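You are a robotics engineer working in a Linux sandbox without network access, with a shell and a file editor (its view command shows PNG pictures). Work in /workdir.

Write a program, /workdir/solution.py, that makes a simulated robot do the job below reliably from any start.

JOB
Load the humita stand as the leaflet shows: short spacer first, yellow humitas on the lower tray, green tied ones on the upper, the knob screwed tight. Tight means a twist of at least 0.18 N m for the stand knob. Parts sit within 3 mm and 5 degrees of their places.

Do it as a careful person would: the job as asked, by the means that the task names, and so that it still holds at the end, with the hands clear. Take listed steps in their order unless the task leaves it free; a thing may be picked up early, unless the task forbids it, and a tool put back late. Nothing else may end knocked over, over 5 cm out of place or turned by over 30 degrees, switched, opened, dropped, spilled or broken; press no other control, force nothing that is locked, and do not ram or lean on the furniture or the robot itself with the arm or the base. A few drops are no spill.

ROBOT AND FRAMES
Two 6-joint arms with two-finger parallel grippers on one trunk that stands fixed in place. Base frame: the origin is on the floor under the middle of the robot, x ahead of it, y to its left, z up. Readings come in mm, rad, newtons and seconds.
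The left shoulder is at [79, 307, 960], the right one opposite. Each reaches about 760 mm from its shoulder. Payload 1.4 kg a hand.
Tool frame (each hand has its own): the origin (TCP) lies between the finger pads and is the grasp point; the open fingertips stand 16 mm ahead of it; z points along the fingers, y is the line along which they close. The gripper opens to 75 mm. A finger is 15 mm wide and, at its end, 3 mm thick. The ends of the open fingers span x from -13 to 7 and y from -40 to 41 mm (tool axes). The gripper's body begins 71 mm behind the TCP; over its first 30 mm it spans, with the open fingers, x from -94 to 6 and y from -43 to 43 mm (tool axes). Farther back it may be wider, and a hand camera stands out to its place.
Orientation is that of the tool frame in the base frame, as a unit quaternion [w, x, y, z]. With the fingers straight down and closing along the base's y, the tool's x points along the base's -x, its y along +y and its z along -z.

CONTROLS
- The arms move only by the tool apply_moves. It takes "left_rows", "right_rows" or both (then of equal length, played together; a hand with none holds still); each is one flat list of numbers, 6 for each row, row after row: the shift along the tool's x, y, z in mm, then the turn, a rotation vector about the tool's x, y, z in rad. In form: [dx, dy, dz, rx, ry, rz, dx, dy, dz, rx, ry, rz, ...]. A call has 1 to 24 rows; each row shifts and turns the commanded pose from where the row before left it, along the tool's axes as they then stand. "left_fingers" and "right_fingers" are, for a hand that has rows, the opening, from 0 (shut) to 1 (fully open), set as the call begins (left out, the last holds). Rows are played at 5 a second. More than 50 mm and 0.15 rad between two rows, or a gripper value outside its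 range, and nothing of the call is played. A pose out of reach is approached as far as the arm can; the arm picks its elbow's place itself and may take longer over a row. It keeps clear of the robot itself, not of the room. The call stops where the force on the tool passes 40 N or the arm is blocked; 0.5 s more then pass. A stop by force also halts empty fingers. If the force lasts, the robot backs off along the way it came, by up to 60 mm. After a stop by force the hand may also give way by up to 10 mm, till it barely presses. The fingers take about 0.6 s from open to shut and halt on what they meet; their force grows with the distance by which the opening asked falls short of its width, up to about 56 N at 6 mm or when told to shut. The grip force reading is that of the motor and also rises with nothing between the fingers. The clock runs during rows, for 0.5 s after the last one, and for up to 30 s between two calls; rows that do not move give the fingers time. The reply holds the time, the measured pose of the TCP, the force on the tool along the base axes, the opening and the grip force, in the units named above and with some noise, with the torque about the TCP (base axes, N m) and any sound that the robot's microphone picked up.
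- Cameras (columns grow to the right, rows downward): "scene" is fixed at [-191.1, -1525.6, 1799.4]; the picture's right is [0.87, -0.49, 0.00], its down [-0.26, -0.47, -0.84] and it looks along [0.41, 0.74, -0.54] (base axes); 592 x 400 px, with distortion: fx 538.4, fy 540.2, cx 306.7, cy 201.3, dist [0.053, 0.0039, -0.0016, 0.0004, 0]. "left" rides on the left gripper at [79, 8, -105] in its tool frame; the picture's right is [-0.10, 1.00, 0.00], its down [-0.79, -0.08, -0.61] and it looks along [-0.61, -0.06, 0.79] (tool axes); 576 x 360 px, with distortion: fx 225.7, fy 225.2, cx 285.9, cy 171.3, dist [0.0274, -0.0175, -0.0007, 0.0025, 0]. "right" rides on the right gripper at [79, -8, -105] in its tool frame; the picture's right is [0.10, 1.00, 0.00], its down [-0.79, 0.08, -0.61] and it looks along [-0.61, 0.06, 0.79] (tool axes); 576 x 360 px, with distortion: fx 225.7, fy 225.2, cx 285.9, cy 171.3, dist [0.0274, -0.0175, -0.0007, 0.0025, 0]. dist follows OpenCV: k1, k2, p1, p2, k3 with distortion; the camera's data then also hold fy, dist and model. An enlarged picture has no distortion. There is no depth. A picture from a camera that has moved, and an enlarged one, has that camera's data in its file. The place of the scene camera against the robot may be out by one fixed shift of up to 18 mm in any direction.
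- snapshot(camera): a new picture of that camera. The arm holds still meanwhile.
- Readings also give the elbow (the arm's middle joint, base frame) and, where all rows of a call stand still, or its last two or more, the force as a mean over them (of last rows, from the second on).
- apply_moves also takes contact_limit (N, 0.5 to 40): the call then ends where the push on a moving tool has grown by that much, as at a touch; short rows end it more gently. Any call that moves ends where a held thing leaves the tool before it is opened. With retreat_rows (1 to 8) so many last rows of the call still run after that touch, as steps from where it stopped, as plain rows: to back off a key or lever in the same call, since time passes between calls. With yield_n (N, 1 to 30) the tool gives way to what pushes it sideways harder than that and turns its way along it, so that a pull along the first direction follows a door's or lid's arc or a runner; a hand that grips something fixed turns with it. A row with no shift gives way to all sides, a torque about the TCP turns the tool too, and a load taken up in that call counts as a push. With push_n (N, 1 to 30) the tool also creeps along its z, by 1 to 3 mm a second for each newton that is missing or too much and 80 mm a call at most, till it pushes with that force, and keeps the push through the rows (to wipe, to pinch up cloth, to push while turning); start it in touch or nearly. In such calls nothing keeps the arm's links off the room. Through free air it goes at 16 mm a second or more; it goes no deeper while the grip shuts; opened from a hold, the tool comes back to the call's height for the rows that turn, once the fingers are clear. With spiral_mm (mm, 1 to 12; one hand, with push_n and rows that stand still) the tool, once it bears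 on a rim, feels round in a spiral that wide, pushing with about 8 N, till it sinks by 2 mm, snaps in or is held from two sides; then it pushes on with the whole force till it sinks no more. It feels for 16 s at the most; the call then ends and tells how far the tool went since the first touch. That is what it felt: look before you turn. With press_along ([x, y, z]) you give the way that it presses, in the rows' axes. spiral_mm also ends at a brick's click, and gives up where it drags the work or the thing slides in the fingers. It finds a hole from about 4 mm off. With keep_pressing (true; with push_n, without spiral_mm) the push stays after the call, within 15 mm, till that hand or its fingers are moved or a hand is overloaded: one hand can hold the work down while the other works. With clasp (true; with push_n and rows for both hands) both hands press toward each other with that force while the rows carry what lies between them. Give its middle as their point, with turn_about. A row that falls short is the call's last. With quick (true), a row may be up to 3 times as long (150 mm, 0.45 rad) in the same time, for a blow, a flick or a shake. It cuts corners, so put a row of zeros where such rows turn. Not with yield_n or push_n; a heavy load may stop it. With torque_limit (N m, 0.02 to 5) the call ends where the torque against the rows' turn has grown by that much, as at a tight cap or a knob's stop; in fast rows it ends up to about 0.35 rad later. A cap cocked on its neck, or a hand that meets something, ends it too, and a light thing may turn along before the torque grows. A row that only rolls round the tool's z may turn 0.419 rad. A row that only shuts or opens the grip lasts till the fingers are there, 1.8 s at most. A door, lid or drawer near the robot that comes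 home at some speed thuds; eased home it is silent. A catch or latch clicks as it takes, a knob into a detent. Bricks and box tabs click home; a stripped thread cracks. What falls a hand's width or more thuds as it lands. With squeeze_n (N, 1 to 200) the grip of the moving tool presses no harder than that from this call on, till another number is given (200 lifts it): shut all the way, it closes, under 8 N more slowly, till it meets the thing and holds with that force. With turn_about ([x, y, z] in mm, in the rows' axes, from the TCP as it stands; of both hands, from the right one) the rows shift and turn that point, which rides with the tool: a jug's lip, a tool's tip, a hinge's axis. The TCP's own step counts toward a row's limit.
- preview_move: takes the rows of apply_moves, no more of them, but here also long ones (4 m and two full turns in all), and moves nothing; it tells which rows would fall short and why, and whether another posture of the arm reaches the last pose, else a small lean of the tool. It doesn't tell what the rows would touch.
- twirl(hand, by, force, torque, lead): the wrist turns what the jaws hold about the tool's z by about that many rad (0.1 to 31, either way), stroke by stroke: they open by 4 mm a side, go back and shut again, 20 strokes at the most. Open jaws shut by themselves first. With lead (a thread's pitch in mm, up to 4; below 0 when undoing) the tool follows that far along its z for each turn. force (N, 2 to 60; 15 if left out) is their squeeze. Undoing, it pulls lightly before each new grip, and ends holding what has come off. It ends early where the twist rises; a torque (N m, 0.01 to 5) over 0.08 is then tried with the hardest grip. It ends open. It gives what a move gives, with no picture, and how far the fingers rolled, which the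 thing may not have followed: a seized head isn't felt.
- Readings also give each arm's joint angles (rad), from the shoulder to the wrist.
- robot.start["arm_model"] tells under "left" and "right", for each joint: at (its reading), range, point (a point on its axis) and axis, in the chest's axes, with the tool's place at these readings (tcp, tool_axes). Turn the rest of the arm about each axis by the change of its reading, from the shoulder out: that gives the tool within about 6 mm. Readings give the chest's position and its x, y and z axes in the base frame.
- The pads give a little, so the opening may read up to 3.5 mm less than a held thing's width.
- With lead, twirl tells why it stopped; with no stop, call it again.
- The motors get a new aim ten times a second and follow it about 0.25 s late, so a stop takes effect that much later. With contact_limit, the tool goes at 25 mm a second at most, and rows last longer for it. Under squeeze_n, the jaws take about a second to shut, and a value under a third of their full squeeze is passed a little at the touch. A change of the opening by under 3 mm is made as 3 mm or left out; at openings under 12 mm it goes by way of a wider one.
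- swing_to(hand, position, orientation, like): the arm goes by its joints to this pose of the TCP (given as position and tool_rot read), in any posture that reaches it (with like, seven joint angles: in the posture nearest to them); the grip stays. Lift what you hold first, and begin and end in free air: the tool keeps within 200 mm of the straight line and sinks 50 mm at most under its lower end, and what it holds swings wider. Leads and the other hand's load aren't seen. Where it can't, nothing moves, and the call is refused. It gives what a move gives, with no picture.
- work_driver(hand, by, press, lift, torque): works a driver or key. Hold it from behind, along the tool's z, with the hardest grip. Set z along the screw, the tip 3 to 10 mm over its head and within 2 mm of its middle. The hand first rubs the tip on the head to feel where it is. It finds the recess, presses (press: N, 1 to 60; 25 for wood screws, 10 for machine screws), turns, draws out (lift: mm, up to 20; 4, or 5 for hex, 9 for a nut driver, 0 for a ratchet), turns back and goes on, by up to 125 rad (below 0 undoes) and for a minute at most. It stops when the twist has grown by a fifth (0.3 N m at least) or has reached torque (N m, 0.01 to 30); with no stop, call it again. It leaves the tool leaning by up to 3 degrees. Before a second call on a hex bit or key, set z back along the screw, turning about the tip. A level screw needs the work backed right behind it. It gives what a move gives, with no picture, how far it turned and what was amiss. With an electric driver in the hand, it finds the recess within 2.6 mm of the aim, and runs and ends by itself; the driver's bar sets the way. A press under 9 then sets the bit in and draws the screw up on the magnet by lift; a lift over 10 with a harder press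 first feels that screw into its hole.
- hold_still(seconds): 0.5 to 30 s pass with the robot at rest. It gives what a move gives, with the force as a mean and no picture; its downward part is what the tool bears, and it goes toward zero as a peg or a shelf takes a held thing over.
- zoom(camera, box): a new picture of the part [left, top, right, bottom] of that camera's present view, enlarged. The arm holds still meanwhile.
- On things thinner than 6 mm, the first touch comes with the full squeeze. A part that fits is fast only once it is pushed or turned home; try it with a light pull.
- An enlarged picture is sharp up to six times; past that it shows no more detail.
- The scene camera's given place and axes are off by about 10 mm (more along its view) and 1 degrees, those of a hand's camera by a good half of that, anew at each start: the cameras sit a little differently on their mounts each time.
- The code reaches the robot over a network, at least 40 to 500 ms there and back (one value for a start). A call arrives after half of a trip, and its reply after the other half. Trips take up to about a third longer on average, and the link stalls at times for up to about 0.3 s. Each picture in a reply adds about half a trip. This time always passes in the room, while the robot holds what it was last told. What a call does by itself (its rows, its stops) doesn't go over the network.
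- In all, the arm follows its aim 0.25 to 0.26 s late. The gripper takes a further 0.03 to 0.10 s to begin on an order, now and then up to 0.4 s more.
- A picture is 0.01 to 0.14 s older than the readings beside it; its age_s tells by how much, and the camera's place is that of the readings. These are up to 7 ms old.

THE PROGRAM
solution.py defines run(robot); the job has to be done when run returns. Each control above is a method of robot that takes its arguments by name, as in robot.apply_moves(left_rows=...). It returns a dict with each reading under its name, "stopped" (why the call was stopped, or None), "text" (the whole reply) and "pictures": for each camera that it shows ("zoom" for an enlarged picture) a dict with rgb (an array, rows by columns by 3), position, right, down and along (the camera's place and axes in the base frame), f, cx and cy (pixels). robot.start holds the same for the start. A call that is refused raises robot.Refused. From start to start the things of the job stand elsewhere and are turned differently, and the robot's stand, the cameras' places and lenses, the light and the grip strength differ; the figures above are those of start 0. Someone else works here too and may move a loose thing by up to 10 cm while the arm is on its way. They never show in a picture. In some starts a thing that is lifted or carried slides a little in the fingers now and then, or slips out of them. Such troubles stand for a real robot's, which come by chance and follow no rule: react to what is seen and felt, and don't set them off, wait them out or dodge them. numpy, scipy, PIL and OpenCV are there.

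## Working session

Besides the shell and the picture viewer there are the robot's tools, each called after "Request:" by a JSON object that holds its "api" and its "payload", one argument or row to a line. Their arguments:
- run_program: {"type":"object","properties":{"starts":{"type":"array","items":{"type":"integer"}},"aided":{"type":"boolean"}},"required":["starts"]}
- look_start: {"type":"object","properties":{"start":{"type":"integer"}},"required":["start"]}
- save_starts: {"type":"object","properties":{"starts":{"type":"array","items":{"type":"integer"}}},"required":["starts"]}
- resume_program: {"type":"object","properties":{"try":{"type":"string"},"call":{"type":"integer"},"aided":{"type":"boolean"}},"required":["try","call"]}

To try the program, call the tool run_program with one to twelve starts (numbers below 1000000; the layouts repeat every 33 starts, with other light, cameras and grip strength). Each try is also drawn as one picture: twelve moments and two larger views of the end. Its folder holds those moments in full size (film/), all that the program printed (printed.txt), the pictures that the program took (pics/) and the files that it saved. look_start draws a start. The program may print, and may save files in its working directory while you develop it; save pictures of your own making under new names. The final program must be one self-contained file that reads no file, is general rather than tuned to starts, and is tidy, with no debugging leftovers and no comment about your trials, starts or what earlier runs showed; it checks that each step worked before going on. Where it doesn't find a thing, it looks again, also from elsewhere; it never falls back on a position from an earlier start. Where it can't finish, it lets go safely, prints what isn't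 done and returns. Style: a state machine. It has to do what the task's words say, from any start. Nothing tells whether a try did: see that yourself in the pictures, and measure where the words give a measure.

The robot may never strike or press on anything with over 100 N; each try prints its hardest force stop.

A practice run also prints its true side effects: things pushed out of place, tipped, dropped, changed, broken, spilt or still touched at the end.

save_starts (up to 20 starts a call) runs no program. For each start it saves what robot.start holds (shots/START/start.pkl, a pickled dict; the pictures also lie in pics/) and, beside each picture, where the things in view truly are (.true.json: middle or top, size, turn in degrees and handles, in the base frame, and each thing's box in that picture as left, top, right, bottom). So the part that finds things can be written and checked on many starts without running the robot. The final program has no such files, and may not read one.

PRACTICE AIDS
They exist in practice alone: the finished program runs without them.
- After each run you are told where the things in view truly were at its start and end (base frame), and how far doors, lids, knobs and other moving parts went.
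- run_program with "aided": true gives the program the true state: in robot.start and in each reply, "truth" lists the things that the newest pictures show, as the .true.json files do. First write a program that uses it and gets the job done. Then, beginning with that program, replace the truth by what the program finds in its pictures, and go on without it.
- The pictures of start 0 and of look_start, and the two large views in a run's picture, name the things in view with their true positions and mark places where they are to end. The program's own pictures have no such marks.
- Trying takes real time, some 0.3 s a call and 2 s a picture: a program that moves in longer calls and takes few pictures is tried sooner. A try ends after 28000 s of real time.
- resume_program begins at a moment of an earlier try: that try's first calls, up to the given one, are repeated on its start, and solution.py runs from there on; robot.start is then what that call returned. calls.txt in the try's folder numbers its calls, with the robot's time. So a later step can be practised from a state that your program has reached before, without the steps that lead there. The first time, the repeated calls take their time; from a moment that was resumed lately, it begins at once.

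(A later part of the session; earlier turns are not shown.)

```bash
cd /workdir; cat src/p3_views.py src/p4_world.py
```

```text
# ---------------------------------------------------------------- pictures

HAND_PICTURE = (576, 360)


class View:
    """One undistorted picture, with the arm's state when it was taken."""

    def __init__(self, picture, arm=None):
        self.rgb = np.asarray(picture['rgb'])
        self.f, self.centre = picture['f'], np.array([picture['cx'], picture['cy']])
        self.size = np.array(self.rgb.shape[1::-1])
        self.arm, self.layers = arm, {}
        self.given = shift(*picture['position'])
        U, _, V = np.linalg.svd(np.array([picture['right'], picture['down'], picture['along']]).T)
        self.given[:3, :3] = U @ V
        if arm:
            self.q = inverse(arm.side, self.given @ inv(CAMERA_MOUNT[arm.side]))
            self.play = np.clip(arm.play + (self.q - arm.q) / 0.004, -1, 1)
            self.width = arm.width
        self.update()

    def update(self):
        """Take over the arm's newest calibration."""
        if self.arm:
            self.tool = self.arm.cal.tool(self.q, self.play)
            self.camera = self.tool @ self.arm.cal.mount
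        else:
            self.camera = self.given
        self.eye = self.camera[:3, 3]

    def depth(self, points):
        return (np.asarray(points, float) - self.eye) @ self.camera[:3, 2]

    def project(self, points):
        p = (np.asarray(points, float) - self.eye) @ self.camera[:3, :3]
        return self.centre + self.f * p[..., :2] / np.maximum(p[..., 2:], 1.0)

    def sharpness(self, points):
        """Pixels a millimetre on level ground at these points."""
        far = norm(points - self.eye, axis=-1)
        return self.f / far * np.sqrt(np.abs(self.eye[2] - points[..., 2]) / far)

    def flatten(self, image, plane, xs, ys, fill=0):
        """The image as it lies on the z = 0 plane of a pose; rows are ys, columns xs."""
        X, Y = np.meshgrid(xs, ys)
        uv = self.project(apply(plane, np.stack([X, Y, 0 * X], -1))).astype('f4')
        return cv2.remap(image, uv[..., 0], uv[..., 1], cv2.INTER_LINEAR, borderValue=fill)


def photograph(arm, points=None):
    """A picture from the hand's camera, enlarged round the given points."""
    size = np.array(HAND_PICTURE)
    centre, half = size / 2, size / 2
    if points is not None:
        lens = arm.robot.start['pictures'][arm.side]
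        p = apply(inv(arm.tool @ arm.cal.mount), points)
        uv = np.clip(lens['f'] * p[:, :2] / np.maximum(p[:, 2:], 1) + (lens['cx'], lens['cy']), 0, size)
        half = size / 2 * np.clip((np.ptp(uv, axis=0) / size).max(), 1 / 6, 1)
        centre = np.clip((uv.min(0) + uv.max(0)) / 2, half, size - half)
    box = np.round(np.r_[centre - half, centre + half]).astype(int)
    return View(arm.robot.zoom(camera=arm.side, box=box.tolist())['pictures']['zoom'], arm)


# ---------------------------------------------------------------- the trays' holes as a marker

TABLE = 740.0
TRAY_FLOOR = 3.3
HOLES = np.vstack([ring(12.0 * k, TRAY_FLOOR, n) for k, n in enumerate((12, 16, 24, 28, 36, 40, 48, 56), 2)])
HOLE_RADIUS = norm(HOLES[:, :2], axis=1)


def dark_spots(view, plane):
    """Centres of small dark spots on a plane, and a map of the nearness to one (1 mm a cell)."""
    cell, blur = 0.5, 3.0
    axis = np.arange(-175, 175, cell)
    grey = view.flatten(view.rgb.astype('f4').mean(2), plane, axis, axis)
    smooth = cv2.GaussianBlur(np.log(grey + 8), (0, 0), blur)
    xx, yy, xy = (cv2.Sobel(smooth, cv2.CV_32F, *order) / 4 for order in ((2, 0), (0, 2), (1, 1)))
    pit = ((xx + yy) / 2 - np.hypot((xx - yy) / 2, xy)) * blur ** 2
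    peaks = (pit == cv2.dilate(pit, np.ones((9, 9)))) & (pit > 0.05)
    peaks[[0, -1]] = peaks[:, [0, -1]] = False
    y, x = np.nonzero(peaks)

    def between(a, b, c):
        return np.clip(0.5 * (a - c) / (a - 2 * b + c - 1e-9), -1, 1)

    spots = np.c_[axis[x] + cell * between(pit[y, x - 1], pit[y, x], pit[y, x + 1]),
                  axis[y] + cell * between(pit[y - 1, x], pit[y, x], pit[y + 1, x])]
    away = cv2.distanceTransform((~peaks).astype('u1'), cv2.DIST_L2, 5) * cell
    return spots, np.exp(-(away[::2, ::2] / 2.2) ** 2)


def match_holes(spots, nearness, span, scales):
    """Pair the spots with the pattern of holes: (holes found, their spots, the homography)."""
    middle, guesses = len(nearness) // 2, []
    inner = HOLES[HOLE_RADIUS < (61 if len(scales) > 1 else 97), :2]
    for scale, yaw in zip(*grid(scales, deg(np.arange(-45, 45, 3 if len(scales) > 1 else 1.5)))):
        A = scale * spin(2, yaw)[:2, :2]
        votes = sum(nearness[y - span:y + span, x - span:x + span]
                    for x, y in np.round(inner @ A.T).astype(int) + middle)
        y, x = np.unravel_index(votes.argmax(), votes.shape)
        guesses.append((votes.max(), np.block([[A, np.array([[x - span], [y - span]])], [0, 0, 1]])))
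    tree, best = cKDTree(spots), (np.zeros(0, int), None, None)
    for _, H in sorted(guesses, key=lambda g: -g[0])[:20]:
        for reach, tolerance in ((49, 4), (61, 3), (73, 3), (85, 2.5), (97, 2), (109, 1.5), (109, 1)):
            holes = HOLES[HOLE_RADIUS < reach, :2]
            away, index = tree.query(cv2.perspectiveTransform(holes[None], H)[0])
            found = np.nonzero(away < tolerance)[0]
            if len(found) < 14:
                continue
            if reach < 70:
                H[:2] = np.linalg.lstsq(np.c_[holes[found], np.ones(len(found))], spots[index[found]], rcond=None)[0].T
            else:
                better = cv2.findHomography(holes[found], spots[index[found]])[0]
                H = H if better is None else better
        if len(found) > len(best[0]):
            best = (found, spots[index[found]], H)
    return best


def find_tray(view, guess, span=12, least=45):
    """A tray's pose from its holes, and how many were seen; its yaw is the one nearest the guess."""
    plane = guess @ shift(z=TRAY_FLOOR)
    spots, nearness = dark_spots(view, plane)
    if len(spots) < least:
        return None, 0
    found, seen, H = match_holes(spots, nearness, span, (0.93, 1, 1.07) if span > 20 else (1,))
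    if len(found) < max(least, 0.4 * (norm(spots, axis=1) < 110).sum()):
        return None, 0
    rays = apply(inv(view.camera) @ plane, np.c_[seen, np.zeros(len(seen))])
    start = guess @ upright(H[0, 2], H[1, 2], 0, np.arctan2(H[1, 0] - H[0, 1], H[0, 0] + H[1, 1]))

    def misses(x):
        p = apply(inv(view.camera) @ start @ pose(x[:3], x[3:] / 100), HOLES[found])
        return (p[:, :2] - rays[:, :2] / rays[:, 2:] * p[:, 2:]).ravel()

    fit = least_squares(misses, np.zeros(6), loss='soft_l1', f_scale=0.1)
    if np.median(np.abs(fit.fun)) > 0.22:
        return None, 0
    return start @ pose(fit.x[:3], fit.x[3:] / 100), len(found)


class Calibrator:
    """Fits both arms' calibrations, and the poses of trays at rest, to the sightings of those trays."""

    def __init__(self, arms):
        self.arms = arms
        self.markers = []       # [pose, whether it lies flat on the table]
        self.sightings = []     # (view, marker's index, its pose in the camera's frame, holes seen)

    def add_marker(self, T, on_table):
        self.markers.append([upright(*T[:2, 3], TABLE, yaw_of(T)) if on_table else T, on_table])
        return len(self.markers) - 1

    def add(self, view, marker, T, count):
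        self.sightings.append((view, marker, inv(view.camera) @ T, count))

    def solve(self):
        """Returns the misses of the sightings, in units of what is usual."""
        size, groups = len(Calibration.SPREAD), []
        for arm in self.arms:
            own = [s for s in self.sightings if s[0].arm is arm]
            if own:
                q, seen = np.array([s[0].q for s in own]), np.array([s[2] for s in own])
                doubt = np.sqrt(1 + (norm(seen[:, :3, 3], axis=1) / 400) ** 4 + 40 / np.array([s[3] for s in own]))
                groups.append((arm, q, np.array([s[0].play for s in own]), arm.cal.torque(q),
                               [s[1] for s in own], seen, doubt))
        free = np.array([(1, 1, 0, 0, 0, 1) if flat else (1,) * 6 for _, flat in self.markers])

        def markers(x):
            moves = x[size * len(groups):].reshape(-1, 6) * free
            return np.array([T @ pose(m[:3], m[3:] / 200) for (T, _), m in zip(self.markers, moves)])

        def misses(x):
            back, parts = inv(markers(x)), []
            for k, (arm, q, play, torque, index, seen, doubt) in enumerate(groups):
                cal = Calibration(arm.side, x[k * size:(k + 1) * size])
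                D = back[index] @ cal.tool(q, play, torque) @ cal.mount @ seen
                turn = np.c_[D[:, 2, 1] - D[:, 1, 2], D[:, 0, 2] - D[:, 2, 0], D[:, 1, 0] - D[:, 0, 1]] / 2
                parts.append(np.c_[D[:, :3, 3] / 0.35, turn / 0.0012] / doubt[:, None])
            return np.vstack(parts)

        def cost(x):
            return np.r_[(misses(x) * trust[:, None]).ravel(), x[:size * len(groups)], x[size * len(groups):] * 1e-3]

        x = np.concatenate([g[0].cal.x for g in groups] + [np.zeros(free.size)])
        trust = np.ones(len(self.sightings))
        for _ in range(3):
            r = cost(x)
            J = np.array([cost(x + 1e-4 * e) - r for e in np.eye(len(x))]).T / 1e-4
            x = x - np.linalg.lstsq(J, r, rcond=None)[0]
            trust = 1 / np.sqrt(1 + (misses(x) ** 2).mean(1) / 6)
        left = misses(x)
        for marker, T in zip(self.markers, markers(x)):
            marker[0] = T
        for k, group in enumerate(groups):
            group[0].cal = Calibration(group[0].side, x[k * size:(k + 1) * size])
        return left


# ---------------------------------------------------------------- things, and the room they take

ROD_TOP = 146.0
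HUMITAS = ('yellow humita', 'green humita')
SPACERS = ('short spacer', 'long spacer')
# Upright prisms with rounded corners: half length, half width, radius, height.
SHAPES = {'foot': [(0, 0, 70, 10), (0, 0, 7.5, ROD_TOP)], 'tray': [(0, 0, 119, 10), (0, 0, 14, 30)],
          'short spacer': [(0, 0, 12, 22)], 'long spacer': [(0, 0, 12, 36)], 'knob': [(0, 0, 18, 33)],
          'yellow humita': [(35, 12, 10, 25)], 'green humita': [(35, 12, 10, 25)], 'board': [(160, 52.5, 0, 6)]}
TABLE_PRISM = (0, 0, 0, 5000, 5000, 0, TABLE)
TRUNK_PRISM = (-20, 0, 0, 40, 60, 60, 900)


class Thing:
    """A loose thing; its pose has the origin in the middle of its underside."""

    def __init__(self, kind, T):
        self.kind, self.pose = kind, T
        self.height = SHAPES[kind][-1][3]

    @property
    def xy(self):
        return self.pose[:2, 3]

    def prisms(self, T=None):
        """Rows of x, y, yaw, half length, half width, radius, top."""
        T = self.pose if T is None else T
        return [(T[0, 3], T[1, 3], yaw_of(T), a, b, r, T[2, 3] + h) for a, b, r, h in SHAPES[self.kind]]

    def rim(self, z=0.0, grow=0.0):
        """Points round its footprint, in its own frame."""
        a, b, r, _ = SHAPES[self.kind][0]
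        points = ring(r + grow + 1e-3, z, 12 if r < 30 else 36) @ spin(2, 0.01)[:3, :3]
        points[:, :2] += np.sign(points[:, :2]) * (a, b)
        return np.vstack([points, (points + np.roll(points, 1, 0)) / 2]) if a else points

    def underside(self):
        """Spheres (x, y, z, radius) that stand for it while it is carried."""
        rim = self.rim()
        scales = np.arange(1, 0, -20 / norm(rim[0]))
        points = np.vstack([rim * s for s in scales])
        return np.c_[points, np.zeros(len(points))]


def side_gaps(points, prisms):
    """Level distance of each point (last but one axis) from each prism (last axis); negative inside."""
    p = np.asarray(prisms, 'f4').reshape(-1, 7)
    points = np.asarray(points, 'f4')
    dx, dy = points[..., 0, None] - p[:, 0], points[..., 1, None] - p[:, 1]
    c, s = np.cos(p[:, 2]), np.sin(p[:, 2])
    u, v = np.abs(dx * c + dy * s) - p[:, 3], np.abs(dy * c - dx * s) - p[:, 4]
    return np.hypot(np.maximum(u, 0), np.maximum(v, 0)) + np.minimum(np.maximum(u, v), 0) - p[:, 5]


def gaps(spheres, prisms):
    """Least gap between a set of spheres and each prism."""
    side = side_gaps(spheres, prisms)
    above = spheres[..., 2, None].astype('f4') - np.asarray(prisms, 'f4').reshape(-1, 7)[:, 6]
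    apart = np.where((side > 0) & (above > 0), np.hypot(side, above), np.maximum(side, above))
    return (apart - spheres[..., 3, None].astype('f4')).min(-2)


def carry(T, spheres):
    centres = apply(T, spheres[:, :3])
    return np.concatenate([centres, np.broadcast_to(spheres[:, 3:], centres.shape[:-1] + (1,))], -1)


# A finger's cross-sections: z, its edge at -x, its thickness.
FINGER = np.array([(16, -13, 3), (8, -17, 5), (0, -23, 7), (-10, -31, 10), (-20, -40, 13), (-35, -55, 17),
                   (-50, -70, 21), (-62, -94, 23)], float)


def finger_points(opening, side):
    return np.array([(x, side * (opening / 2 + y), z) for z, back, thick in FINGER
                     for x, y in ((7, 0), (7, thick), ((7 + back) / 2, thick), (back, thick / 2), (back, 0))])


def hand_spheres(side, opening):
    fingers = np.vstack([finger_points(opening, 1), finger_points(opening, -1)])
    body = [(x, y, -78, 15) for x in (-82, -57, -32, -7) for y in (-30, -10, 10, 30)]
    motor = [(-44, 0, z, 30) for z in (-110, -140)]
    camera = [(x, 4 * SIGN[side], -122, 9) for x in (5, 25, 45, 62)] + [(90, 8 * SIGN[side], -121, 19)]
    return np.vstack([np.c_[fingers, np.zeros(len(fingers))], body, motor, camera])


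def arm_spheres(side, T, opening):
    """Spheres that cover hand, wrist and forearm at these tool poses."""
    frames = chain(side, inverse(side, T))
    return np.concatenate([carry(T, hand_spheres(side, opening)),
                           carry(frames[4], np.array([(-55, 0, 0, 36), (0, 0, 0, 36), (55, 0, 0, 36)], float)),
                           carry(frames[2], np.array([(0, 0, z, 42) for z in (100, 150, 200, FORE)]))], -2)


class World:
    """What is known of the table: its things and how far back it is free."""

    def __init__(self):
        self.things = []
        self.back = 520.0
        self.corners = None

    def inside_table(self, points):
        """How far points lie inside the table top's edges."""
        along = np.roll(self.corners, -1, 0) - self.corners
        inward = along[:, ::-1] * (1, -1) / norm(along, axis=1, keepdims=True)
        inward *= np.sign(((self.corners.mean(0) - self.corners) * inward).sum(1, keepdims=True))
        return (points[..., :2] @ inward.T - (self.corners * inward).sum(1)).min(-1)

    def support(self, kind, T):
        """Height at which a thing rests here, and whether it lies aslant on a board's edge."""
        boards = [b.prisms()[0] for b in self.of('board')]
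        if kind == 'board' or not boards:
            return TABLE, False
        rim = Thing(kind, T).rim(grow=-4)
        share = (side_gaps(apply(T, np.vstack([rim, 0.6 * rim, 0.3 * rim])), boards).min(-1) < 0).mean()
        if kind not in HUMITAS:
            return TABLE + 6 * (share > 0.5), False
        return TABLE + min(6, 40 * share, 2.5 + 6 * share), 0 < share < 0.7

    def of(self, *kinds):
        return [t for t in self.things if t.kind in kinds]

    def prisms(self, without=()):
        room = [TABLE_PRISM, TRUNK_PRISM, (self.back + 525, 0, 0, 500, 2000, 0, TABLE + 70),
                (self.back + 560, 0, 0, 500, 2000, 0, 1500)]
        return room + [p for t in self.things if t not in without for p in t.prisms()]

    def clearance(self, arm, T, opening, without=(), held=None):
        """Least gap between the arm, with what it holds, and everything else."""
        spheres = arm_spheres(arm.side, T, opening)
        if held:
            spheres = np.concatenate([spheres, carry(T @ inv(held.grasp), held.underside())], -2)
        return gaps(spheres, self.prisms(tuple(without) + (held,))).min(-1)

    def raised(self, arm, T, z):
        """T at another height, drawn toward the shoulder as far as the arm needs."""
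        inward = (shoulder(arm.side) - T[:3, 3]) * (1, 1, 0)
        poses = shift(*(np.arange(0, 260, 6.0) * inward[:, None] / norm(inward))) @ shift(z=z - T[2, 3]) @ T
        elbow = arm.cal.joints(poses)[:, 2]
        return poses[np.argmax(elbow > min(Q_MIN[2] + 0.1, max(arm.cal.joints(T)[2], Q_MIN[2]) - 0.02))]

    def route(self, arm, T, margin=16.0):
        """Joint waypoints to T: up, across and down, as low as is safe."""
        start, width = arm.tool, max(arm.width, arm.opening)
        ends = self.clearance(arm, np.array([start, T]), width, held=arm.held)
        across = np.r_[np.zeros(4), np.ones(24), np.zeros(5)][:, None]
        for z in np.arange(min(start[2, 3], T[2, 3]), 1120, 15):
            a, b = self.raised(arm, start, max(z, start[2, 3])), self.raised(arm, T, max(z, T[2, 3]))
            q = arm.cal.joints(np.array([start + (a - start) * k / 5 for k in range(1, 6)]
                                        + [b + (T - b) * k / 5 for k in range(6)]))
            path = np.clip(np.vstack([q[:4], np.linspace(q[4], q[5], 24), q[6:]]), Q_MIN - 0.02, Q_MAX + 0.02)
            poses = arm.cal.tool(path)
            way = norm(poses[:, None, :3, 3] - [start[:3, 3], T[:3, 3]], axis=2)
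            need = np.minimum(margin, (ends - 1.5 + 0.5 * way * across).min(1))
            if (self.clearance(arm, poses, width, held=arm.held) > need).all():
                return path
        raise Trouble('no free way for the %s arm' % arm.side)

    def in_sight(self, eye, points, without=()):
        """Share of the points to which no thing bars the view from each eye."""
        steps = np.linspace(0.03, 0.9, 40)[:, None, None]
        rays = points + steps * (eye[..., None, None, :] - points)
        prisms = np.array([p for t in self.things if t not in without for p in t.prisms()] + [TRUNK_PRISM])
        return 1 - ((side_gaps(rays, prisms) < 2) & (rays[..., 2:] < prisms[:, 6])).any((-1, -3)).mean(-1)

    def viewpoint(self, arm, target, distance, steep, turn=0.0, without=(), spread=15.0):
        """Tool pose from which the camera sees a point above the fingers, and the cost of that compromise.

        Best is the given distance and elevation, from the side of the shoulder turned by turn."""
        bearing = np.arctan2(*(target - shoulder(arm.side))[1::-1])
        far, rise, side, ahead = grid(distance * np.array([0.8, 1, 1.25, 1.6]), deg(np.arange(20, 81, 10)),
                                      deg(np.arange(-75, 76, 15)), deg([11, 18, 25]))
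        turned = pointing(bearing + side, np.pi / 2 - rise - ahead)
        eye = target - far[:, None] * np.c_[np.cos(rise) * np.cos(bearing + side),
                                            np.cos(rise) * np.sin(bearing + side), -np.sin(rise)]
        poses = shift(*(eye - apply(turned, [arm.cal.mount[:3, 3]])[:, 0]).T) @ turned
        q = arm.cal.joints(poses)
        cost = (np.abs(np.log(far / distance)) * 2 + np.abs(rise - steep) * 2 + np.abs(side - turn) * 1.5
                + np.abs(ahead - deg(18)) + norm(q - arm.q, axis=1) * 0.15 + 100 * (joint_room(q) < 0.05))
        best = np.argsort(cost)[:120]
        cost = (cost[best] + 100 * (self.clearance(arm, poses[best], 75, held=arm.held) < 20)
                + 4 * (1 - self.in_sight(eye[best], target + ring(spread, 0, 6), without)))
        return poses[best[cost.argmin()]], cost.min()
```

```bash
cd /workdir; cat src/p5_seeing.py; cat dev/e6base.py dev/e9.py dev/lib.py dev/geo.py dev/a17.py dev/top.py
```

```text
# ---------------------------------------------------------------- colours and outlines

def ramp(x, zero, one):
    return np.clip((x - zero) / (one - zero), 0, 1)


def log_colours(rgb):
    """Red and blue against green, and the green itself, as logarithms."""
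    red, green, blue = np.moveaxis(np.log(cv2.GaussianBlur(rgb.astype('f4'), (0, 0), 0.7) + 4), -1, 0)
    return np.dstack([red - green, blue - green, green])


def table_colour(views):
    """Log colours of the table's teal top, which all other colours are measured against."""
    c = np.vstack([log_colours(v.rgb)[::3, ::3].reshape(-1, 3) for v in views])
    tealness = c[:, 1] - c[:, 0]
    return np.median(c[(tealness > 0.7 * np.percentile(tealness, 90)) & (c[:, 2] > 3.6)], 0)


def hand_mask(view):
    """Where the picture shows the hand itself."""
    body = np.c_[tuple(grid((-94, 8), (-47, 47), (-92, -58)))]
    mask = np.zeros(view.rgb.shape[:2], 'u1')
    for points in (finger_points(view.width, 1), finger_points(view.width, -1), body):
        cv2.fillConvexPoly(mask, cv2.convexHull(view.project(apply(view.tool, points)).astype('i4')), 1)
    return cv2.distanceTransform(1 - mask, cv2.DIST_L2, 3) < 0.024 * view.f


def layer(view, name):
    """How much each pixel looks like one material, 0 to 1; not a number where the hand is in the way."""
    if not view.layers:
        red, blue, light = np.moveaxis(log_colours(view.rgb) - view.arm.table_colour, -1, 0)
        hue = red + 0.3 * blue
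        yellow = ramp(blue, -0.27, -0.43) * ramp(hue, 0.17, 0.26) * ramp(hue, 0.44, 0.37)
        green = ramp(blue, -0.17, -0.35) * ramp(hue, 0.27, 0.19)
        string = ramp(blue, -0.17, -0.28) * ramp(hue, 0.38, 0.32) * ramp(blue, -0.46, -0.38)
        wood = ramp(blue, -0.2, -0.32) * ramp(hue, 0.37, 0.44)
        plain = ramp(red + 0.5 * np.maximum(0, -0.8 - light), 0.12, 0.28)
        dark = plain * ramp(light, -0.3, -0.65) * ramp(blue, -0.35, -0.2)
        steel = plain * (1 - dark) * (1 - np.maximum(np.maximum(yellow, green), 0.6 * wood))
        layers = {'yellow humita': yellow, 'green humita': np.maximum(green, string), 'wood': wood,
                  'bare': (1 - plain) * ramp(blue, -0.3, -0.14), 'steel': steel, 'dark': dark,
                  'black': (dark + plain * ramp(blue, -0.3, -0.15)) / 2}
        layers['covered'] = 1 - layers['bare']
        hand = hand_mask(view)
        view.layers = {key: np.where(hand, np.nan, image).astype('f4') for key, image in layers.items()}
    return view.layers[name]


def sample(view, image, points):
    uv = view.project(points).astype('f4')
    return cv2.remap(image, uv[..., 0], uv[..., 1], cv2.INTER_LINEAR, borderValue=(np.nan,) * 3)


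def outline(view, cloud, count=70):
    """Points along the silhouette of a convex cloud, with outward normals across the line of sight."""
    uv = view.project(cloud)
    first = cv2.convexHull(uv.astype('f4'), returnPoints=False)[:, 0]
    second = np.roll(first, -1)
    length = norm(uv[second] - uv[first], axis=1)
    ends = np.cumsum(length)
    marks = (np.arange(count) + 0.5) / count * ends[-1]
    k = np.searchsorted(ends, marks)
    edge = cloud[second[k]] - cloud[first[k]]
    points = cloud[second[k]] - edge * ((ends[k] - marks) / length[k])[:, None]
    normals = np.cross(edge, points - view.eye)
    normals *= np.sign(((points - cloud.mean(0)) * normals).sum(1, keepdims=True))
    return points, normals / (norm(normals, axis=1, keepdims=True) + 1e-9)


def find_edges(view, image, points, normals, reach):
    """Along each normal: where the image falls most steeply, and by how much (not a number if unseen)."""
    half = max(0.5, 1.3 * view.depth(points).mean() / view.f, reach / 8)
    along = np.arange(-reach - half, reach + half * 1.01, half / 3)
    profile = sample(view, image, points[:, None] + along[:, None] * normals[:, None])
    fall, along = profile[:, :-6] - profile[:, 6:], along[3:-3]
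    seen = np.isfinite(fall[:, np.abs(along) < min(reach, 2.5) + half / 3]).all(1)
    seen &= ~(profile > 0.7).all(1)
    fall = np.nan_to_num(fall)
    best = (fall * np.exp(-0.5 * (along / reach) ** 2)).argmax(1)
    share = np.maximum(fall, 0) ** 2 * (np.abs(along - along[best, None]) < 1.4 * half) + 1e-9
    return (share * along).sum(1) / share.sum(1), np.where(seen, fall[np.arange(len(best)), best], np.nan)


def fit_outline(views, parts, T, spread, reach=6.0, slack=0.35):
    """Move a model till its outlines lie on the pictures' edges.

    parts: (cloud in the model's frame, layer, +1 if that layer lies inside the outline, else -1).
    spread: how far the pose may be off, along and about the model's axes.
    Returns the pose, the share of the visible outline that an edge bears out, and the visible share."""
    start, x, spread = T, np.zeros(6), np.array(spread, float)
    for reach in np.maximum(reach * np.array([1, 0.8, 0.5, 0.3, 0.2, 0.2]), 3 * slack):
        rows, offsets, falls, doubts = [], [], [], []
        for view, (cloud, name, sign) in itertools.product(views, parts):
            points, normals = outline(view, apply(T, cloud))
            offset, fall = find_edges(view, layer(view, name), points, sign * normals, reach)
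            local = normals @ T[:3, :3] * sign
            rows.append(np.c_[local, np.cross(apply(inv(T), points), local)])
            offsets.append(offset)
            falls.append(fall)
            doubts.append(np.hypot(slack, 0.002 * view.depth(points)))
        A, b, fall, doubt = (np.concatenate(v) for v in (rows, offsets, falls, doubts))
        strength, step = ramp(np.nan_to_num(fall), 0.12, 0.4), np.zeros(6)
        for width in reach * np.array([1, 0.6, 0.4, 0.3]):
            w = strength / (1 + ((b - A @ step) / np.maximum(width, 1.5 * doubt)) ** 2) ** 2 / doubt ** 2 / 6
            step = np.linalg.solve(A.T @ (A * w[:, None]) + np.diag(spread ** -2), A.T @ (w * b) - x / spread ** 2)
        x += step
        T = start @ pose(x[:3], x[3:])
    seen = np.isfinite(fall)
    good = (strength > 0.3) & (np.abs(b - A @ step) < 2.5 * doubt)
    return T, good.sum() / max(seen.sum(), 1), seen.mean()


def slab(*levels):
    """Cloud of rounded rectangles, each given by half length, half width, corner radius and height."""
    a = deg(np.arange(0, 91, 22.5))
    return np.array([(sx * (l - r + r * np.cos(t)), sy * (w - r + r * np.sin(t)), z)
                     for l, w, r, z in levels for sx in (1, -1) for sy in (1, -1) for t in a])


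# What each kind of thing shows to a camera.
HUMITA_SHAPE = slab((40, 13.5, 8, 0), (45, 20, 6.5, 3), (45, 22.3, 8, 9), (42, 21, 11.5, 17), (35.5, 17.8, 17, 22),
                    (16, 4, 4, 25))
OUTLINES = {'foot': [(ring(69.8, 9.5, 96), 'covered', 1)],
            'tray': [(ring(118, 8, 96), 'covered', 1)],
            'board': [(slab((160, 52.5, 1, 0), (160, 52.5, 1, 6)), 'wood', 1)],
            'knob': [(np.vstack([ring(17.6, 17), ring(17.6, 30), ring(15, 33)]), 'black', 1),
                     (np.vstack([ring(10.7, 0), ring(10.7, 17)]), 'black', 1)],
            'short spacer': [(ring(12.2, 22), 'steel', 1), (ring(7.6, 22), 'steel', -1)],
            'long spacer': [(ring(12.2, 36), 'steel', 1), (ring(7.6, 36), 'steel', -1)],
            'yellow humita': [(HUMITA_SHAPE, 'yellow humita', 1)],
            'green humita': [(HUMITA_SHAPE, 'green humita', 1)]}
# Seen from above at a height: bands of distance from the footprint's edge, their layer and their weight.
LOOKS = {'foot': (9, [(-70, -4, 'covered', 1), (5, 18, 'covered', -1), (-70, -4, 'wood', -0.3)]),
         'tray': (5, [(-119, -6, 'steel', 1), (6, 24, 'steel', -0.5), (6, 24, 'covered', -0.5)]),
         'board': (6, [(-14, -2, 'wood', 1.4), (3, 14, 'wood', -1.4)]),
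         'knob': (26, [(-18, -3, 'dark', 1), (8, 16, 'dark', -1)]),
         'short spacer': (22, [(-4, 0, 'steel', 1.3), (-12, -6, 'steel', -0.5), (3, 10, 'steel', -0.9)]),
         'long spacer': (36, [(-4, 0, 'steel', 1.3), (-12, -6, 'steel', -0.5), (3, 10, 'steel', -0.9)]),
         'yellow humita': (15, [(-22, -3, 'yellow humita', 1), (5, 12, 'yellow humita', -0.8)]),
         'green humita': (15, [(-22, -3, 'green humita', 1), (5, 12, 'green humita', -0.8)])}


class TopView:
    """Several pictures merged into maps of a part of the table."""

    def __init__(self, views, low, high, cell=2.0):
        self.views, self.cell, self.maps, self.fits = views, cell, {}, {}
        self.xs, self.ys = np.arange(low[0], high[0], cell), np.arange(low[1], high[1], cell)
        self.points = np.stack(np.meshgrid(self.xs, self.ys), -1).astype('f4')

    def map(self, name, height):
        if (name, height) not in self.maps:
            points = np.dstack([self.points, np.full(self.points.shape[:2], TABLE + height, 'f4')])
            total, weights = 0, 1e-4
            for view in self.views:
                values = sample(view, layer(view, name), points)
                weight = np.isfinite(values) * view.sharpness(points) ** 2
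                total, weights = total + np.nan_to_num(values) * weight, weights + weight
            self.maps[name, height] = (total / weights).astype('f4')
        return self.maps[name, height]

    def likeness(self, kind):
        """For each cell: how much it looks like the middle of such a thing, and at which yaw."""
        if kind not in self.fits:
            (a, b, r, _), (height, bands) = SHAPES[kind][0], LOOKS[kind]
            cells = int((np.hypot(a, b) + r + 24) / self.cell)
            offsets = np.stack(np.meshgrid(*[np.arange(-cells, cells + 1) * self.cell] * 2), -1)
            yaws = deg(np.arange(70, 111, 2) if kind == 'board' else np.arange(0, 180, 10) if a else [0])
            scores = []
            for yaw in yaws:
                away = side_gaps(offsets, (0, 0, yaw, a, b, r, 0))[..., 0]
                kernels = {}
                for inner, outer, name, weight in bands:
                    band = (away >= inner) & (away <= outer)
                    kernels[name] = kernels.get(name, 0) + weight * band / band.sum()
                scores.append(sum(cv2.filter2D(self.map(name, height), -1, kernel, borderType=cv2.BORDER_CONSTANT)
                                  for name, kernel in kernels.items()))
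            self.fits[kind] = np.max(scores, 0), yaws[np.argmax(scores, 0)]
        return self.fits[kind]

    def candidates(self, kind, allowed, count):
        """Likely places of such a thing, the best first: (x, y, yaw, likeness)."""
        score, yaw = self.likeness(kind)
        score, places = score * allowed, []
        while len(places) < count and score.max() > 0.2:
            at = np.unravel_index(score.argmax(), score.shape)
            places.append((*self.points[at], yaw[at], score[at]))
            score = score * (side_gaps(self.points, places[-1][:3] + SHAPES[kind][0])[..., 0] > 6)
        return places

    def table_outline(self):
        """Corners of the table top, as far as it is seen."""
        bare = cv2.morphologyEx((self.map('bare', 0) > 0.8).astype('u1'), cv2.MORPH_OPEN, np.ones((7, 7)))
        _, labels, stats, _ = cv2.connectedComponentsWithStats(bare)
        largest = 1 + stats[1:, cv2.CC_STAT_AREA].argmax()
        return cv2.approxPolyDP(cv2.convexHull(self.points[labels == largest]), 5, True)[:, 0].astype(float)


def best_views(views, thing, count):
    """The pictures that show a thing most sharply."""
    points = apply(thing.pose, thing.rim(min(thing.height, 25)))[None]
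    merits = [np.isfinite(sample(v, layer(v, 'bare'), points)).mean() ** 3 * v.sharpness(points).mean()
              for v in views]
    return [views[k] for k in np.argsort(merits)[::-1][:count] if merits[k] > 0.25 * max(merits)]


def measure(world, views, kind, x, y, yaw, reach=7.0):
    """Pose of a thing that rests on the table or a board near a place, and how well the pictures bear it out."""
    T = upright(x, y, TABLE, yaw)
    for reach in (reach, 3.0):
        z, tipped = world.support(kind, T)
        T = upright(*T[:2, 3], z, yaw_of(T))
        spread = [10, 10, 1.2 if tipped else 0.5, 0.15 if tipped else 0.01, 0.06 if tipped else 0.01,
                  0.3 if SHAPES[kind][0][0] else 1e-4]
        T, borne_out, visible = fit_outline(views, OUTLINES[kind], T, spread, reach)
    return T, borne_out * min(1, visible / 0.3)


def find_things(world, top, kind, count):
    """Up to count things of one kind that the world doesn't hold yet, each with its merit."""
    solid = [p for t in world.things if t.kind != 'board' for p in t.prisms()[:1]] + [TRUNK_PRISM]
    allowed = (side_gaps(top.points, solid).min(-1) > 8) & (world.inside_table(top.points) > 0)
    found = []
    for x, y, yaw, likeness in top.candidates(kind, allowed, count + 3):
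        views = best_views(top.views, Thing(kind, upright(x, y, TABLE, yaw)), 4)
        if views:
            T, borne_out = measure(world, views, kind, x, y, yaw)
            if borne_out > 0.45 and all(norm(T[:2, 3] - t.xy) > 20 for t, _ in found):
                found.append((Thing(kind, T), borne_out + likeness))
    return sorted(found, key=lambda f: -f[1])[:count]


import pickle,time
np.set_printoptions(precision=2,suppress=True,linewidth=160)
NAMES={'steamer stand foot':'foot','steamer tray':'tray','short spacer':'short spacer','long spacer':'long spacer','stand knob':'knob','cheese humita':'yellow humita','sweet humita':'green humita','cheese humita board':'board','sweet humita board':'board'}
def world_from_truth(truth):
    W=World()
    for t in truth:
        k=NAMES[t['name']]
        W.things.append(Thing(k,upright(*t['centre'][:2],t['centre'][2]-t['size'][2]/2,deg(t['yaw']))))
    W.back=max(t.xy[0]+SHAPES[t.kind][0][2] for t in W.things)
    return W
def dump(v): return dict(rgb=v.rgb,f=v.f,centre=v.centre,given=v.given,side=v.arm.side,q=v.q,play=v.play,width=v.width)
def rest_pose(side): return forward(side,[0.7*SIGN[side],-0.15,1.85,1.2,0,0])
def survey_poses(side):
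    s=SIGN[side]
    return [shift(x,y*s,z)@pointing(deg(az*s),deg(b)) for x,y,z,az,b in ((300,430,1000,10,3),(430,410,1010,5,22),(440,140,1010,-15,22),(300,130,1000,-15,3))]
def sighting_poses(W,arm,trays,count):
    r,bearing,z,az,b=grid(np.arange(300,620,50),deg(np.arange(-45,61,15))*-SIGN[arm.side],(830,900,980),deg(np.arange(-90,91,30)),deg([-10,10,28,45]))
    T=shift(60+r*np.cos(bearing),shoulder(arm.side)[1]+r*np.sin(bearing),z)@pointing(bearing+az,b)
    q=arm.cal.joints(T); ok=joint_room(q)>0.12; T,q=T[ok],q[ok]
    cam=T@arm.cal.mount
    p=apply(inv(cam),np.array([t.pose[:3,3] for t in trays]))
    d=norm(p,axis=2); u,v=p[...,0]/p[...,2],p[...,1]/p[...,2]
    good=(p[...,2]>0)&(abs(u)<0.8)&(v>-0.55)&(v<0.3*abs(u)-0.05)&(d<560)&(d>170)&((cam[:,2,3,None]-TABLE)/d>0.48)
    ok=good.any(1); T,q,good,d=T[ok],q[ok],good[ok],d[ok]
    ok=W.clearance(arm,T,10)>40; T,q,good,d=T[ok],q[ok],good[ok],d[ok]
    which=np.where(good,d,1e9).argmin(1)
    feat=np.c_[q*(1.5,1.5,1.2,1,1,.7),which]
    away=norm(feat-feat.mean(0),axis=1); picks=[away.argmin()]; away=norm(feat-feat[picks[0]],axis=1)
    while len(picks)<count:
        picks.append(away.argmax()); away=np.minimum(away,norm(feat-feat[picks[-1]],axis=1))
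    order=[picks.pop(0)]
    while picks:
        order.append(picks.pop(int(np.argmin(norm(q[picks]-q[order[-1]],axis=1)))))
    return [(T[i],trays[which[i]]) for i in order]
def calibrate(W,arms,C,log,count=12,survey=True):
    trays=W.of('tray')
    for t in trays: t.marker=None
    arms[1].follow([inverse('left',rest_pose('left'))])
    for arm in arms:
        if survey:
          for T in survey_poses(arm.side):
            arm.follow([arm.cal.joints(T)],wait=3,opening=8)
            log.append(('survey',dump(photograph(arm))))
            for box in ([0,0,320,200],[256,0,576,200]): log.append(('half',dump(View(arm.robot.zoom(camera=arm.side,box=box)['pictures']['zoom'],arm))))
        n=0
        for T,tray in sighting_poses(W,arm,trays,count):
            arm.follow(W.route(arm,T,30),speed=220,wait=3,opening=8)
            v=photograph(arm,apply(tray.pose,ring(125 if n>1 else 170)))
            t0=time.time(); F,cnt=find_tray(v,tray.pose,span=70 if n<2 else 24 if n<4 else 12)
            if F is None:
                print('no tray',arm.side,n); log.append(('notray',dump(v))); continue
            n+=1
            if tray.marker is None: tray.marker=C.add_marker(F,True)
            pre=(inv(C.markers[tray.marker][0])@F)[:3,3]
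            C.add(v,tray.marker,F,cnt); left=C.solve()
            for t in trays:
                if t.marker is not None: t.pose=C.markers[t.marker][0]
            log.append(('tray',dump(v),F))
            if 0: print(arm.side,n,cnt,'pre',pre,'rms',np.sqrt((left**2).mean()).round(2),round(time.time()-t0,2),round(arm.clock))
        arm.follow(W.route(arm,rest_pose(arm.side),30),speed=220)
    print('rms',np.sqrt((left**2).mean()).round(2),len(left),[ (t.pose[:3,3],np.degrees(yaw_of(t.pose))) for t in trays])

def run(robot):
    W=world_from_truth(robot.start['truth'])
    truth0=[(t.kind,t.pose.copy()) for t in W.things]
    arms=[Arm(robot,'right'),Arm(robot,'left')]; C=Calibrator(arms); log=[]; errs=[]
    def look(arm,t,z,dist,steep,turn,*crops):
        T,c=W.viewpoint(arm,t.pose[:3,3]+(0,0,z),dist,deg(steep),deg(turn),without=(t,))
        if c>50: print('no view',t.kind); return
        r=arm.follow(W.route(arm,T),wait=3,opening=70); errs.append(arm.tool[:3,3]-T[:3,3])
        if r: print(r)
        for k,pts in enumerate(crops): log.append((t.kind,dump(photograph(arm,apply(t.pose,pts))),t.pose,k))
    try:
        calibrate(W,arms,C,log,10)
        for arm in arms:
            own=[t for t in W.things if t.kind!='board' and (t.xy[1]>0)==(arm.side=='left')]
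            seen=set()
            for t in own:
                if t.kind in seen: continue
                seen.add(t.kind); box=np.vstack([t.rim(0,14),t.rim(t.height,14)])
                if t.kind=='foot':
                    for turn in (-25,25): look(arm,t,20,260,45,turn,ring(85,5),np.vstack([ring(20,0),ring(20,70)]))
                    look(arm,t,130,150,35,0,np.vstack([ring(12,150),ring(12,105)]))
                    look(arm,t,5,200,20,0,ring(85,5))
                elif t.kind=='tray':
                    if arm.side=='right':
                        for steep in (22,70): look(arm,t,5,230,steep,0,ring(125),np.vstack([ring(45),ring(20,35)]))
                else:
                    for steep,turn in ((65,-20),(45,40),(22,0)): look(arm,t,15,170,steep,turn,box)
            arm.follow(W.route(arm,rest_pose(arm.side),30),speed=220)
    finally:
        pickle.dump(dict(log=log,cal={a.side:a.cal.x for a in arms},truth=truth0,markers=C.markers),open('log.pkl','wb'))
    print(np.std(errs,0),np.mean(errs,0),np.abs(errs).max(0))
import glob,pickle,sys,json,time
for _f in sorted(glob.glob('/workdir/src/p*.py')): exec(compile(open(_f).read(),_f,'exec'))
np.set_printoptions(precision=2,suppress=True,linewidth=170)
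def save(im,name='s.png'): cv2.imwrite('/workdir/dev/'+name,np.ascontiguousarray(im[:,:,::-1]))
def gridded(v,plane,xs,ys,cell,step=10,lab=2):
    im=v.flatten(v.rgb,plane,np.arange(*xs,cell),np.arange(*ys,cell)); ov=im.copy()
    for x in range(int(np.ceil(xs[0]/step))*step,xs[1],step):
        u=int(round((x-xs[0])/cell)); cv2.line(ov,(u,0),(u,im.shape[0]),(255,255,0) if x else (255,0,0),1)
        if x%(lab*step)==0: cv2.putText(im,str(x),(u+2,12),0,.4,(255,255,0),1); cv2.putText(ov,str(x),(u+2,12),0,.4,(255,255,0),1)
    for y in range(int(np.ceil(ys[0]/step))*step,ys[1],step):
        u=int(round((y-ys[0])/cell)); cv2.line(ov,(0,u),(im.shape[1],u),(255,255,0) if y else (255,0,0),1)
        if y%(lab*step)==0: cv2.putText(im,str(y),(2,u-2),0,.4,(255,255,0),1); cv2.putText(ov,str(y),(2,u-2),0,.4,(255,255,0),1)
    return cv2.addWeighted(im,.72,ov,.28,0)
class FakeArm:
    def __init__(s,side,x): s.side=side; s.cal=Calibration(side,x)
def undump(d,arms):
    v=View.__new__(View); v.rgb=d['rgb']; v.f=d['f']; v.centre=d['centre']; v.size=np.array(v.rgb.shape[1::-1]); v.given=d['given']; v.arm=arms[d['side']]; v.q=d['q']; v.play=d['play']; v.width=d['width']; v.layers={}; v.update(); return v
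def loadrun(name):
    D=pickle.load(open(f'/workdir/runs/{name}/log.pkl','rb')); D['arms']={s:FakeArm(s,x) for s,x in D['cal'].items()}
    D['views']=[(l[0],undump(l[1],D['arms']))+tuple(l[2:]) for l in D['log']]
    for a in D['arms'].values(): a.table_colour=table_colour([v[1] for v in D['views'] if v[0]=='survey' and v[1].arm is a])
    tt=np.array([T[:2,3] for k,T in D['truth'] if k=='tray']); mm=np.array([m[0][:2,3] for m in D['markers']])
    if len(mm)==2:
        tt=tt[np.argsort(tt[:,1])]; mm=mm[np.argsort(mm[:,1])]; ang=lambda p:np.arctan2(*(p[1]-p[0])[::-1])
        D['fix']=shift(*mm.mean(0))@spin(2,ang(mm)-ang(tt))@shift(*-tt.mean(0))
    return D
def draw(v,T,clouds,im=None,col=(255,0,0),scale=1):
    im=cv2.resize(v.rgb,None,fx=scale,fy=scale,interpolation=cv2.INTER_CUBIC) if im is None else im
    for c in clouds:
        for p in (v.project(outline(v,apply(T,c),90)[0])+.5)*scale-.5: cv2.circle(im,(int(p[0]*8),int(p[1]*8)),5,col,-1,cv2.LINE_AA,3)
    return im
def tile(ims,cols,w,h,labels=None):
    out=[]
    for i,im in enumerate(ims):
        s=min(w/im.shape[1],h/im.shape[0]); im=cv2.resize(im,None,fx=s,fy=s,interpolation=cv2.INTER_CUBIC if s>1 else cv2.INTER_AREA)
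        if im.ndim==2: im=np.dstack([im]*3)
        c=np.zeros((h,w,3),np.uint8); c[:im.shape[0],:im.shape[1]]=im[:h,:w]
        if labels: cv2.putText(c,str(labels[i]),(3,13),0,0.42,(255,255,0),1)
        out.append(c)
    while len(out)%cols: out.append(np.zeros((h,w,3),np.uint8))
    return np.vstack([np.hstack(out[i:i+cols]) for i in range(0,len(out),cols)])
import pickle,json,numpy as np
np.set_printoptions(precision=2,suppress=True,linewidth=160)
def truth(s):
    T={}
    for c in ('scene','left','right'):
        for t in json.load(open(f'/workdir/shots/{s}/pics/000_{c}.true.json'))['things']:
            T[(t['name'],tuple(t['centre']))]=t
    return list(T.values())
def load(s): return pickle.load(open(f'/workdir/shots/{s}/start.pkl','rb'))
if __name__=='__main__':
  for s in (0,1,7,12):
    d=load(s)
    for side in('left','right'):
        m=d['arm_model'][side]; P=np.array(m['point']);A=np.array(m['axis']);R=np.array(m['tool_axes']).T;t=np.array(m['tcp'])
        M=np.array([A[5],-A[6]]).T; k=np.linalg.lstsq(M,P[6]-P[5],rcond=None)[0]; W=P[5]+k[0]*A[5]
        u=P[3]-P[1]; f=P[4]-P[3]; w=W-P[4]; rad=(P[1]-P[0])*[1,1,0]; rad/=np.linalg.norm(rad)
        ang=lambda v: np.arctan2(v@rad,v[2])
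        print(s,side,P[0],np.linalg.norm((P[1]-P[0])[:2]).round(2),P[1][2],np.array([np.linalg.norm(x) for x in (u,f,w)]),'W in tool',R.T@(W-t),'ang',np.array([ang(u)-m['at'][1],ang(f)-ang(u)-m['at'][3],(ang(w)-ang(f)-m['at'][4]+np.pi)%(2*np.pi)-np.pi])*100,R.T@A[6])
  for s in range(33):
    T=truth(s)
    rr=lambda c:min(np.hypot(c[0]-60,c[1]-300),np.hypot(c[0]-60,c[1]+300))
    g=lambda n:[int(rr(t['centre'])) for t in T if t['name']==n]
    B=sorted([t for t in T if 'board' in t['name']],key=lambda t:t['centre'][1])
    print(s,'foot',g('steamer stand foot'),'tray',g('steamer tray'),'sp',g('short spacer'),g('long spacer'),'knob',g('stand knob'),'hum',max(g('cheese humita')),max(g('sweet humita')),'boards x',B[0]['centre'][0],B[1]['centre'][0],'gap',B[0]['centre'][1]+160,B[1]['centre'][1]-160,'maxtilt',max(t['tilt'] for t in T))
exec(open('/workdir/dev/lib.py').read())
for n in sys.argv[1:]:
    D=loadrun(n); V=[v[1] for v in D['views'] if v[0]=='half'] or [v[1] for v in D['views'] if v[0]=='survey']
    t0=time.time(); top=TopView(V,(150,-760),(950,660)); W=World(); W.corners=top.table_outline(); print(n,W.corners.ravel())
    for kind,c in (('board',2),('tray',2),('foot',1),('yellow humita',4),('green humita',4),('knob',1),('long spacer',1),('short spacer',1)):
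        F=find_things(W,top,kind,c+2); s=''
        for t,m in F:
            d=[(inv(D['fix']@T)@t.pose) for k,T in D['truth'] if k==kind]; d=min(d,key=lambda d:norm(d[:2,3]))
            s+=f' {m:.2f}:{d[:3,3].round(1)}'+(f'{np.degrees(wrap(yaw_of(d),np.pi)):.1f}' if SHAPES[kind][0][0] else '')
        print(' ',kind,s); W.things+=[t for t,m in F[:c]]
    print(time.time()-t0)
im=(np.dstack([top.map('steel',22),top.map('green humita',15)+top.map('yellow humita',15),top.map('bare',0)*.5]).clip(0,1)*255).astype('u1')
cv2.polylines(im,[((W.corners-(150,-760))/2).astype('i4')],True,(255,255,255)); save(np.rot90(im[::-1],1)[:, ::-1].copy())
import sys; sys.path.insert(0,'/workdir/dev')
from geo import *
import cv2
def draw(T,s=0.33,title=''):
    im=np.full((int(720*s),int(1400*s),3),255,np.uint8)
    P=lambda x,y:(int((650-y)*s),int((900-x)*s))
    for y in(300,-300):
        for r in (480,620): cv2.circle(im,P(60,y),int(r*s),(215,215,215),1)
    for t in sorted(T,key=lambda t:'board' not in t['name']):
        n=t['name'];c=t['centre'];sz=t['size']
        col=(60,140,230) if 'board' in n else (0,210,230) if 'cheese' in n else (0,150,0) if 'sweet' in n else (0,0,0) if 'knob' in n else (255,0,0) if 'short' in n else (255,0,255) if 'long' in n else (150,150,150)
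        if 'humita' in n:
            a=np.radians(t['yaw']);R=np.array([[np.cos(a),-np.sin(a)],[np.sin(a),np.cos(a)]])
            q=np.array([[1,1],[1,-1],[-1,-1],[-1,1]])*np.array(sz[:2])/2@R.T+c[:2]
            cv2.fillPoly(im,[np.array([P(*p) for p in q])],col)
        else: cv2.circle(im,P(*c[:2]),int(sz[0]/2*s),col,-1 if sz[0]<200 else 1)
    cv2.putText(im,title,(5,15),0,.5,(0,0,255),1); cv2.rectangle(im,(0,0),(im.shape[1]-1,im.shape[0]-1),(0,0,0))
    return im
if __name__=='__main__':
    L=[int(a) for a in sys.argv[1:]]; ims=[draw(truth(s),title=str(s)) for s in L]
    cv2.imwrite('/workdir/dev/m0.png',np.vstack([np.hstack(ims[i:i+3]) for i in range(0,len(ims),3)]))
```

View /workdir/start0/pics/000_scene.png

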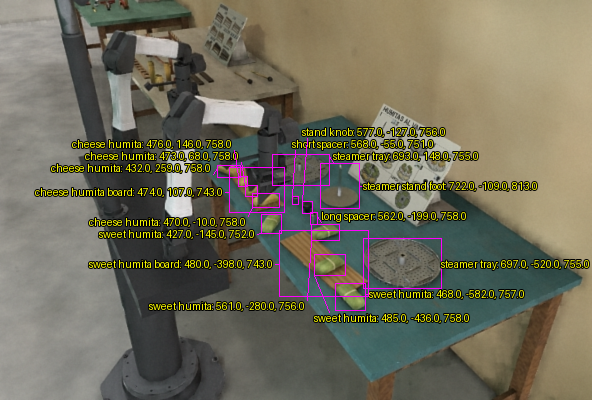

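```bash
cd /workdir; python dev/top.py 0 1 2 3 4 5 6 7 8 9 10 11 12 13 14 15 16 17; cp dev/m0.png dev/m1.png; python dev/top.py 18 19 20 21 22 23 24 25 26 27 28 29 30 31 32; python dev/geo.py | tail -33
```

```text
0 foot [689] tray [650, 673] sp [563] [512] knob [545] hum 502 501 boards x 480.0 474.0 gap -238.0 -53.0 maxtilt 5
1 foot [639] tray [507, 529] sp [449] [483] knob [469] hum 524 461 boards x 358.0 349.0 gap -114.0 30.0 maxtilt 0
2 foot [556] tray [508, 531] sp [428] [599] knob [449] hum 355 477 boards x 363.0 362.0 gap -66.0 85.0 maxtilt 0
3 foot [606] tray [587, 592] sp [475] [510] knob [478] hum 401 386 boards x 407.0 405.0 gap -96.0 62.0 maxtilt 9
4 foot [628] tray [616, 615] sp [668] [517] knob [737] hum 503 410 boards x 451.0 463.0 gap -134.0 16.0 maxtilt 4
5 foot [684] tray [624, 638] sp [558] [480] knob [535] hum 430 461 boards x 475.0 461.0 gap -178.0 22.0 maxtilt 12
6 foot [629] tray [566, 557] sp [660] [565] knob [457] hum 398 403 boards x 405.0 419.0 gap -90.0 85.0 maxtilt 14
7 foot [695] tray [633, 615] sp [484] [650] knob [572] hum 533 620 boards x 454.0 455.0 gap -77.0 104.0 maxtilt 4
8 foot [678] tray [634, 645] sp [497] [553] knob [486] hum 492 661 boards x 459.0 463.0 gap -228.0 -103.0 maxtilt 15
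9 foot [557] tray [544, 547] sp [555] [459] knob [464] hum 417 438 boards x 369.0 363.0 gap -213.0 -57.0 maxtilt 7
10 foot [589] tray [514, 546] sp [320] [373] knob [423] hum 391 361 boards x 364.0 362.0 gap -63.0 135.0 maxtilt 9
11 foot [568] tray [489, 485] sp [358] [347] knob [402] hum 451 512 boards x 305.0 327.0 gap -17.0 139.0 maxtilt 5
12 foot [487] tray [489, 519] sp [640] [323] knob [401] hum 379 370 boards x 313.0 292.0 gap -199.0 24.0 maxtilt 14
13 foot [671] tray [700, 689] sp [665] [752] knob [530] hum 492 524 boards x 513.0 507.0 gap -250.0 -10.0 maxtilt 4
14 foot [549] tray [524, 517] sp [548] [356] knob [429] hum 453 348 boards x 361.0 356.0 gap -74.0 110.0 maxtilt 6
15 foot [706] tray [660, 638] sp [585] [482] knob [531] hum 612 515 boards x 462.0 452.0 gap -85.0 106.0 maxtilt 7
16 foot [525] tray [540, 543] sp [504] [565] knob [393] hum 648 393 boards x 369.0 377.0 gap -208.0 11.0 maxtilt 13
17 foot [578] tray [585, 595] sp [448] [390] knob [475] hum 485 453 boards x 412.0 416.0 gap -239.0 -80.0 maxtilt 16
18 foot [660] tray [597, 582] sp [532] [499] knob [619] hum 427 379 boards x 413.0 412.0 gap -150.0 35.0 maxtilt 11
19 foot [687] tray [642, 615] sp [403] [422] knob [638] hum 504 529 boards x 465.0 466.0 gap -241.0 -53.0 maxtilt 6
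20 foot [647] tray [566, 589] sp [503] [623] knob [398] hum 347 512 boards x 412.0 407.0 gap -35.0 128.0 maxtilt 18
21 foot [549] tray [544, 537] sp [417] [341] knob [577] hum 479 377 boards x 364.0 366.0 gap -178.0 -18.0 maxtilt 7
22 foot [538] tray [470, 477] sp [338] [465] knob [433] hum 330 336 boards x 333.0 312.0 gap -110.0 35.0 maxtilt 0
23 foot [632] tray [574, 558] sp [409] [587] knob [500] hum 459 381 boards x 405.0 403.0 gap -102.0 70.0 maxtilt 7
24 foot [682] tray [674, 663] sp [535] [696] knob [628] hum 521 501 boards x 512.0 510.0 gap -185.0 -24.0 maxtilt 4
25 foot [655] tray [580, 556] sp [432] [422] knob [463] hum 391 431 boards x 404.0 416.0 gap -140.0 66.0 maxtilt 0
26 foot [657] tray [640, 633] sp [442] [374] knob [638] hum 495 541 boards x 462.0 438.0 gap -235.0 -92.0 maxtilt 7
27 foot [453] tray [491, 494] sp [306] [536] knob [608] hum 382 433 boards x 320.0 315.0 gap -215.0 -104.0 maxtilt 0
28 foot [634] tray [576, 586] sp [500] [513] knob [429] hum 377 379 boards x 415.0 412.0 gap -98.0 85.0 maxtilt 0
29 foot [656] tray [594, 550] sp [546] [584] knob [453] hum 422 411 boards x 402.0 420.0 gap -27.0 183.0 maxtilt 0
30 foot [682] tray [610, 619] sp [568] [383] knob [497] hum 495 446 boards x 468.0 462.0 gap -206.0 -15.0 maxtilt 15
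31 foot [519] tray [514, 522] sp [649] [686] knob [530] hum 418 457 boards x 377.0 362.0 gap -82.0 85.0 maxtilt 0
32 foot [513] tray [475, 471] sp [650] [307] knob [430] hum 293 463 boards x 314.0 300.0 gap -128.0 79.0 maxtilt 11
```

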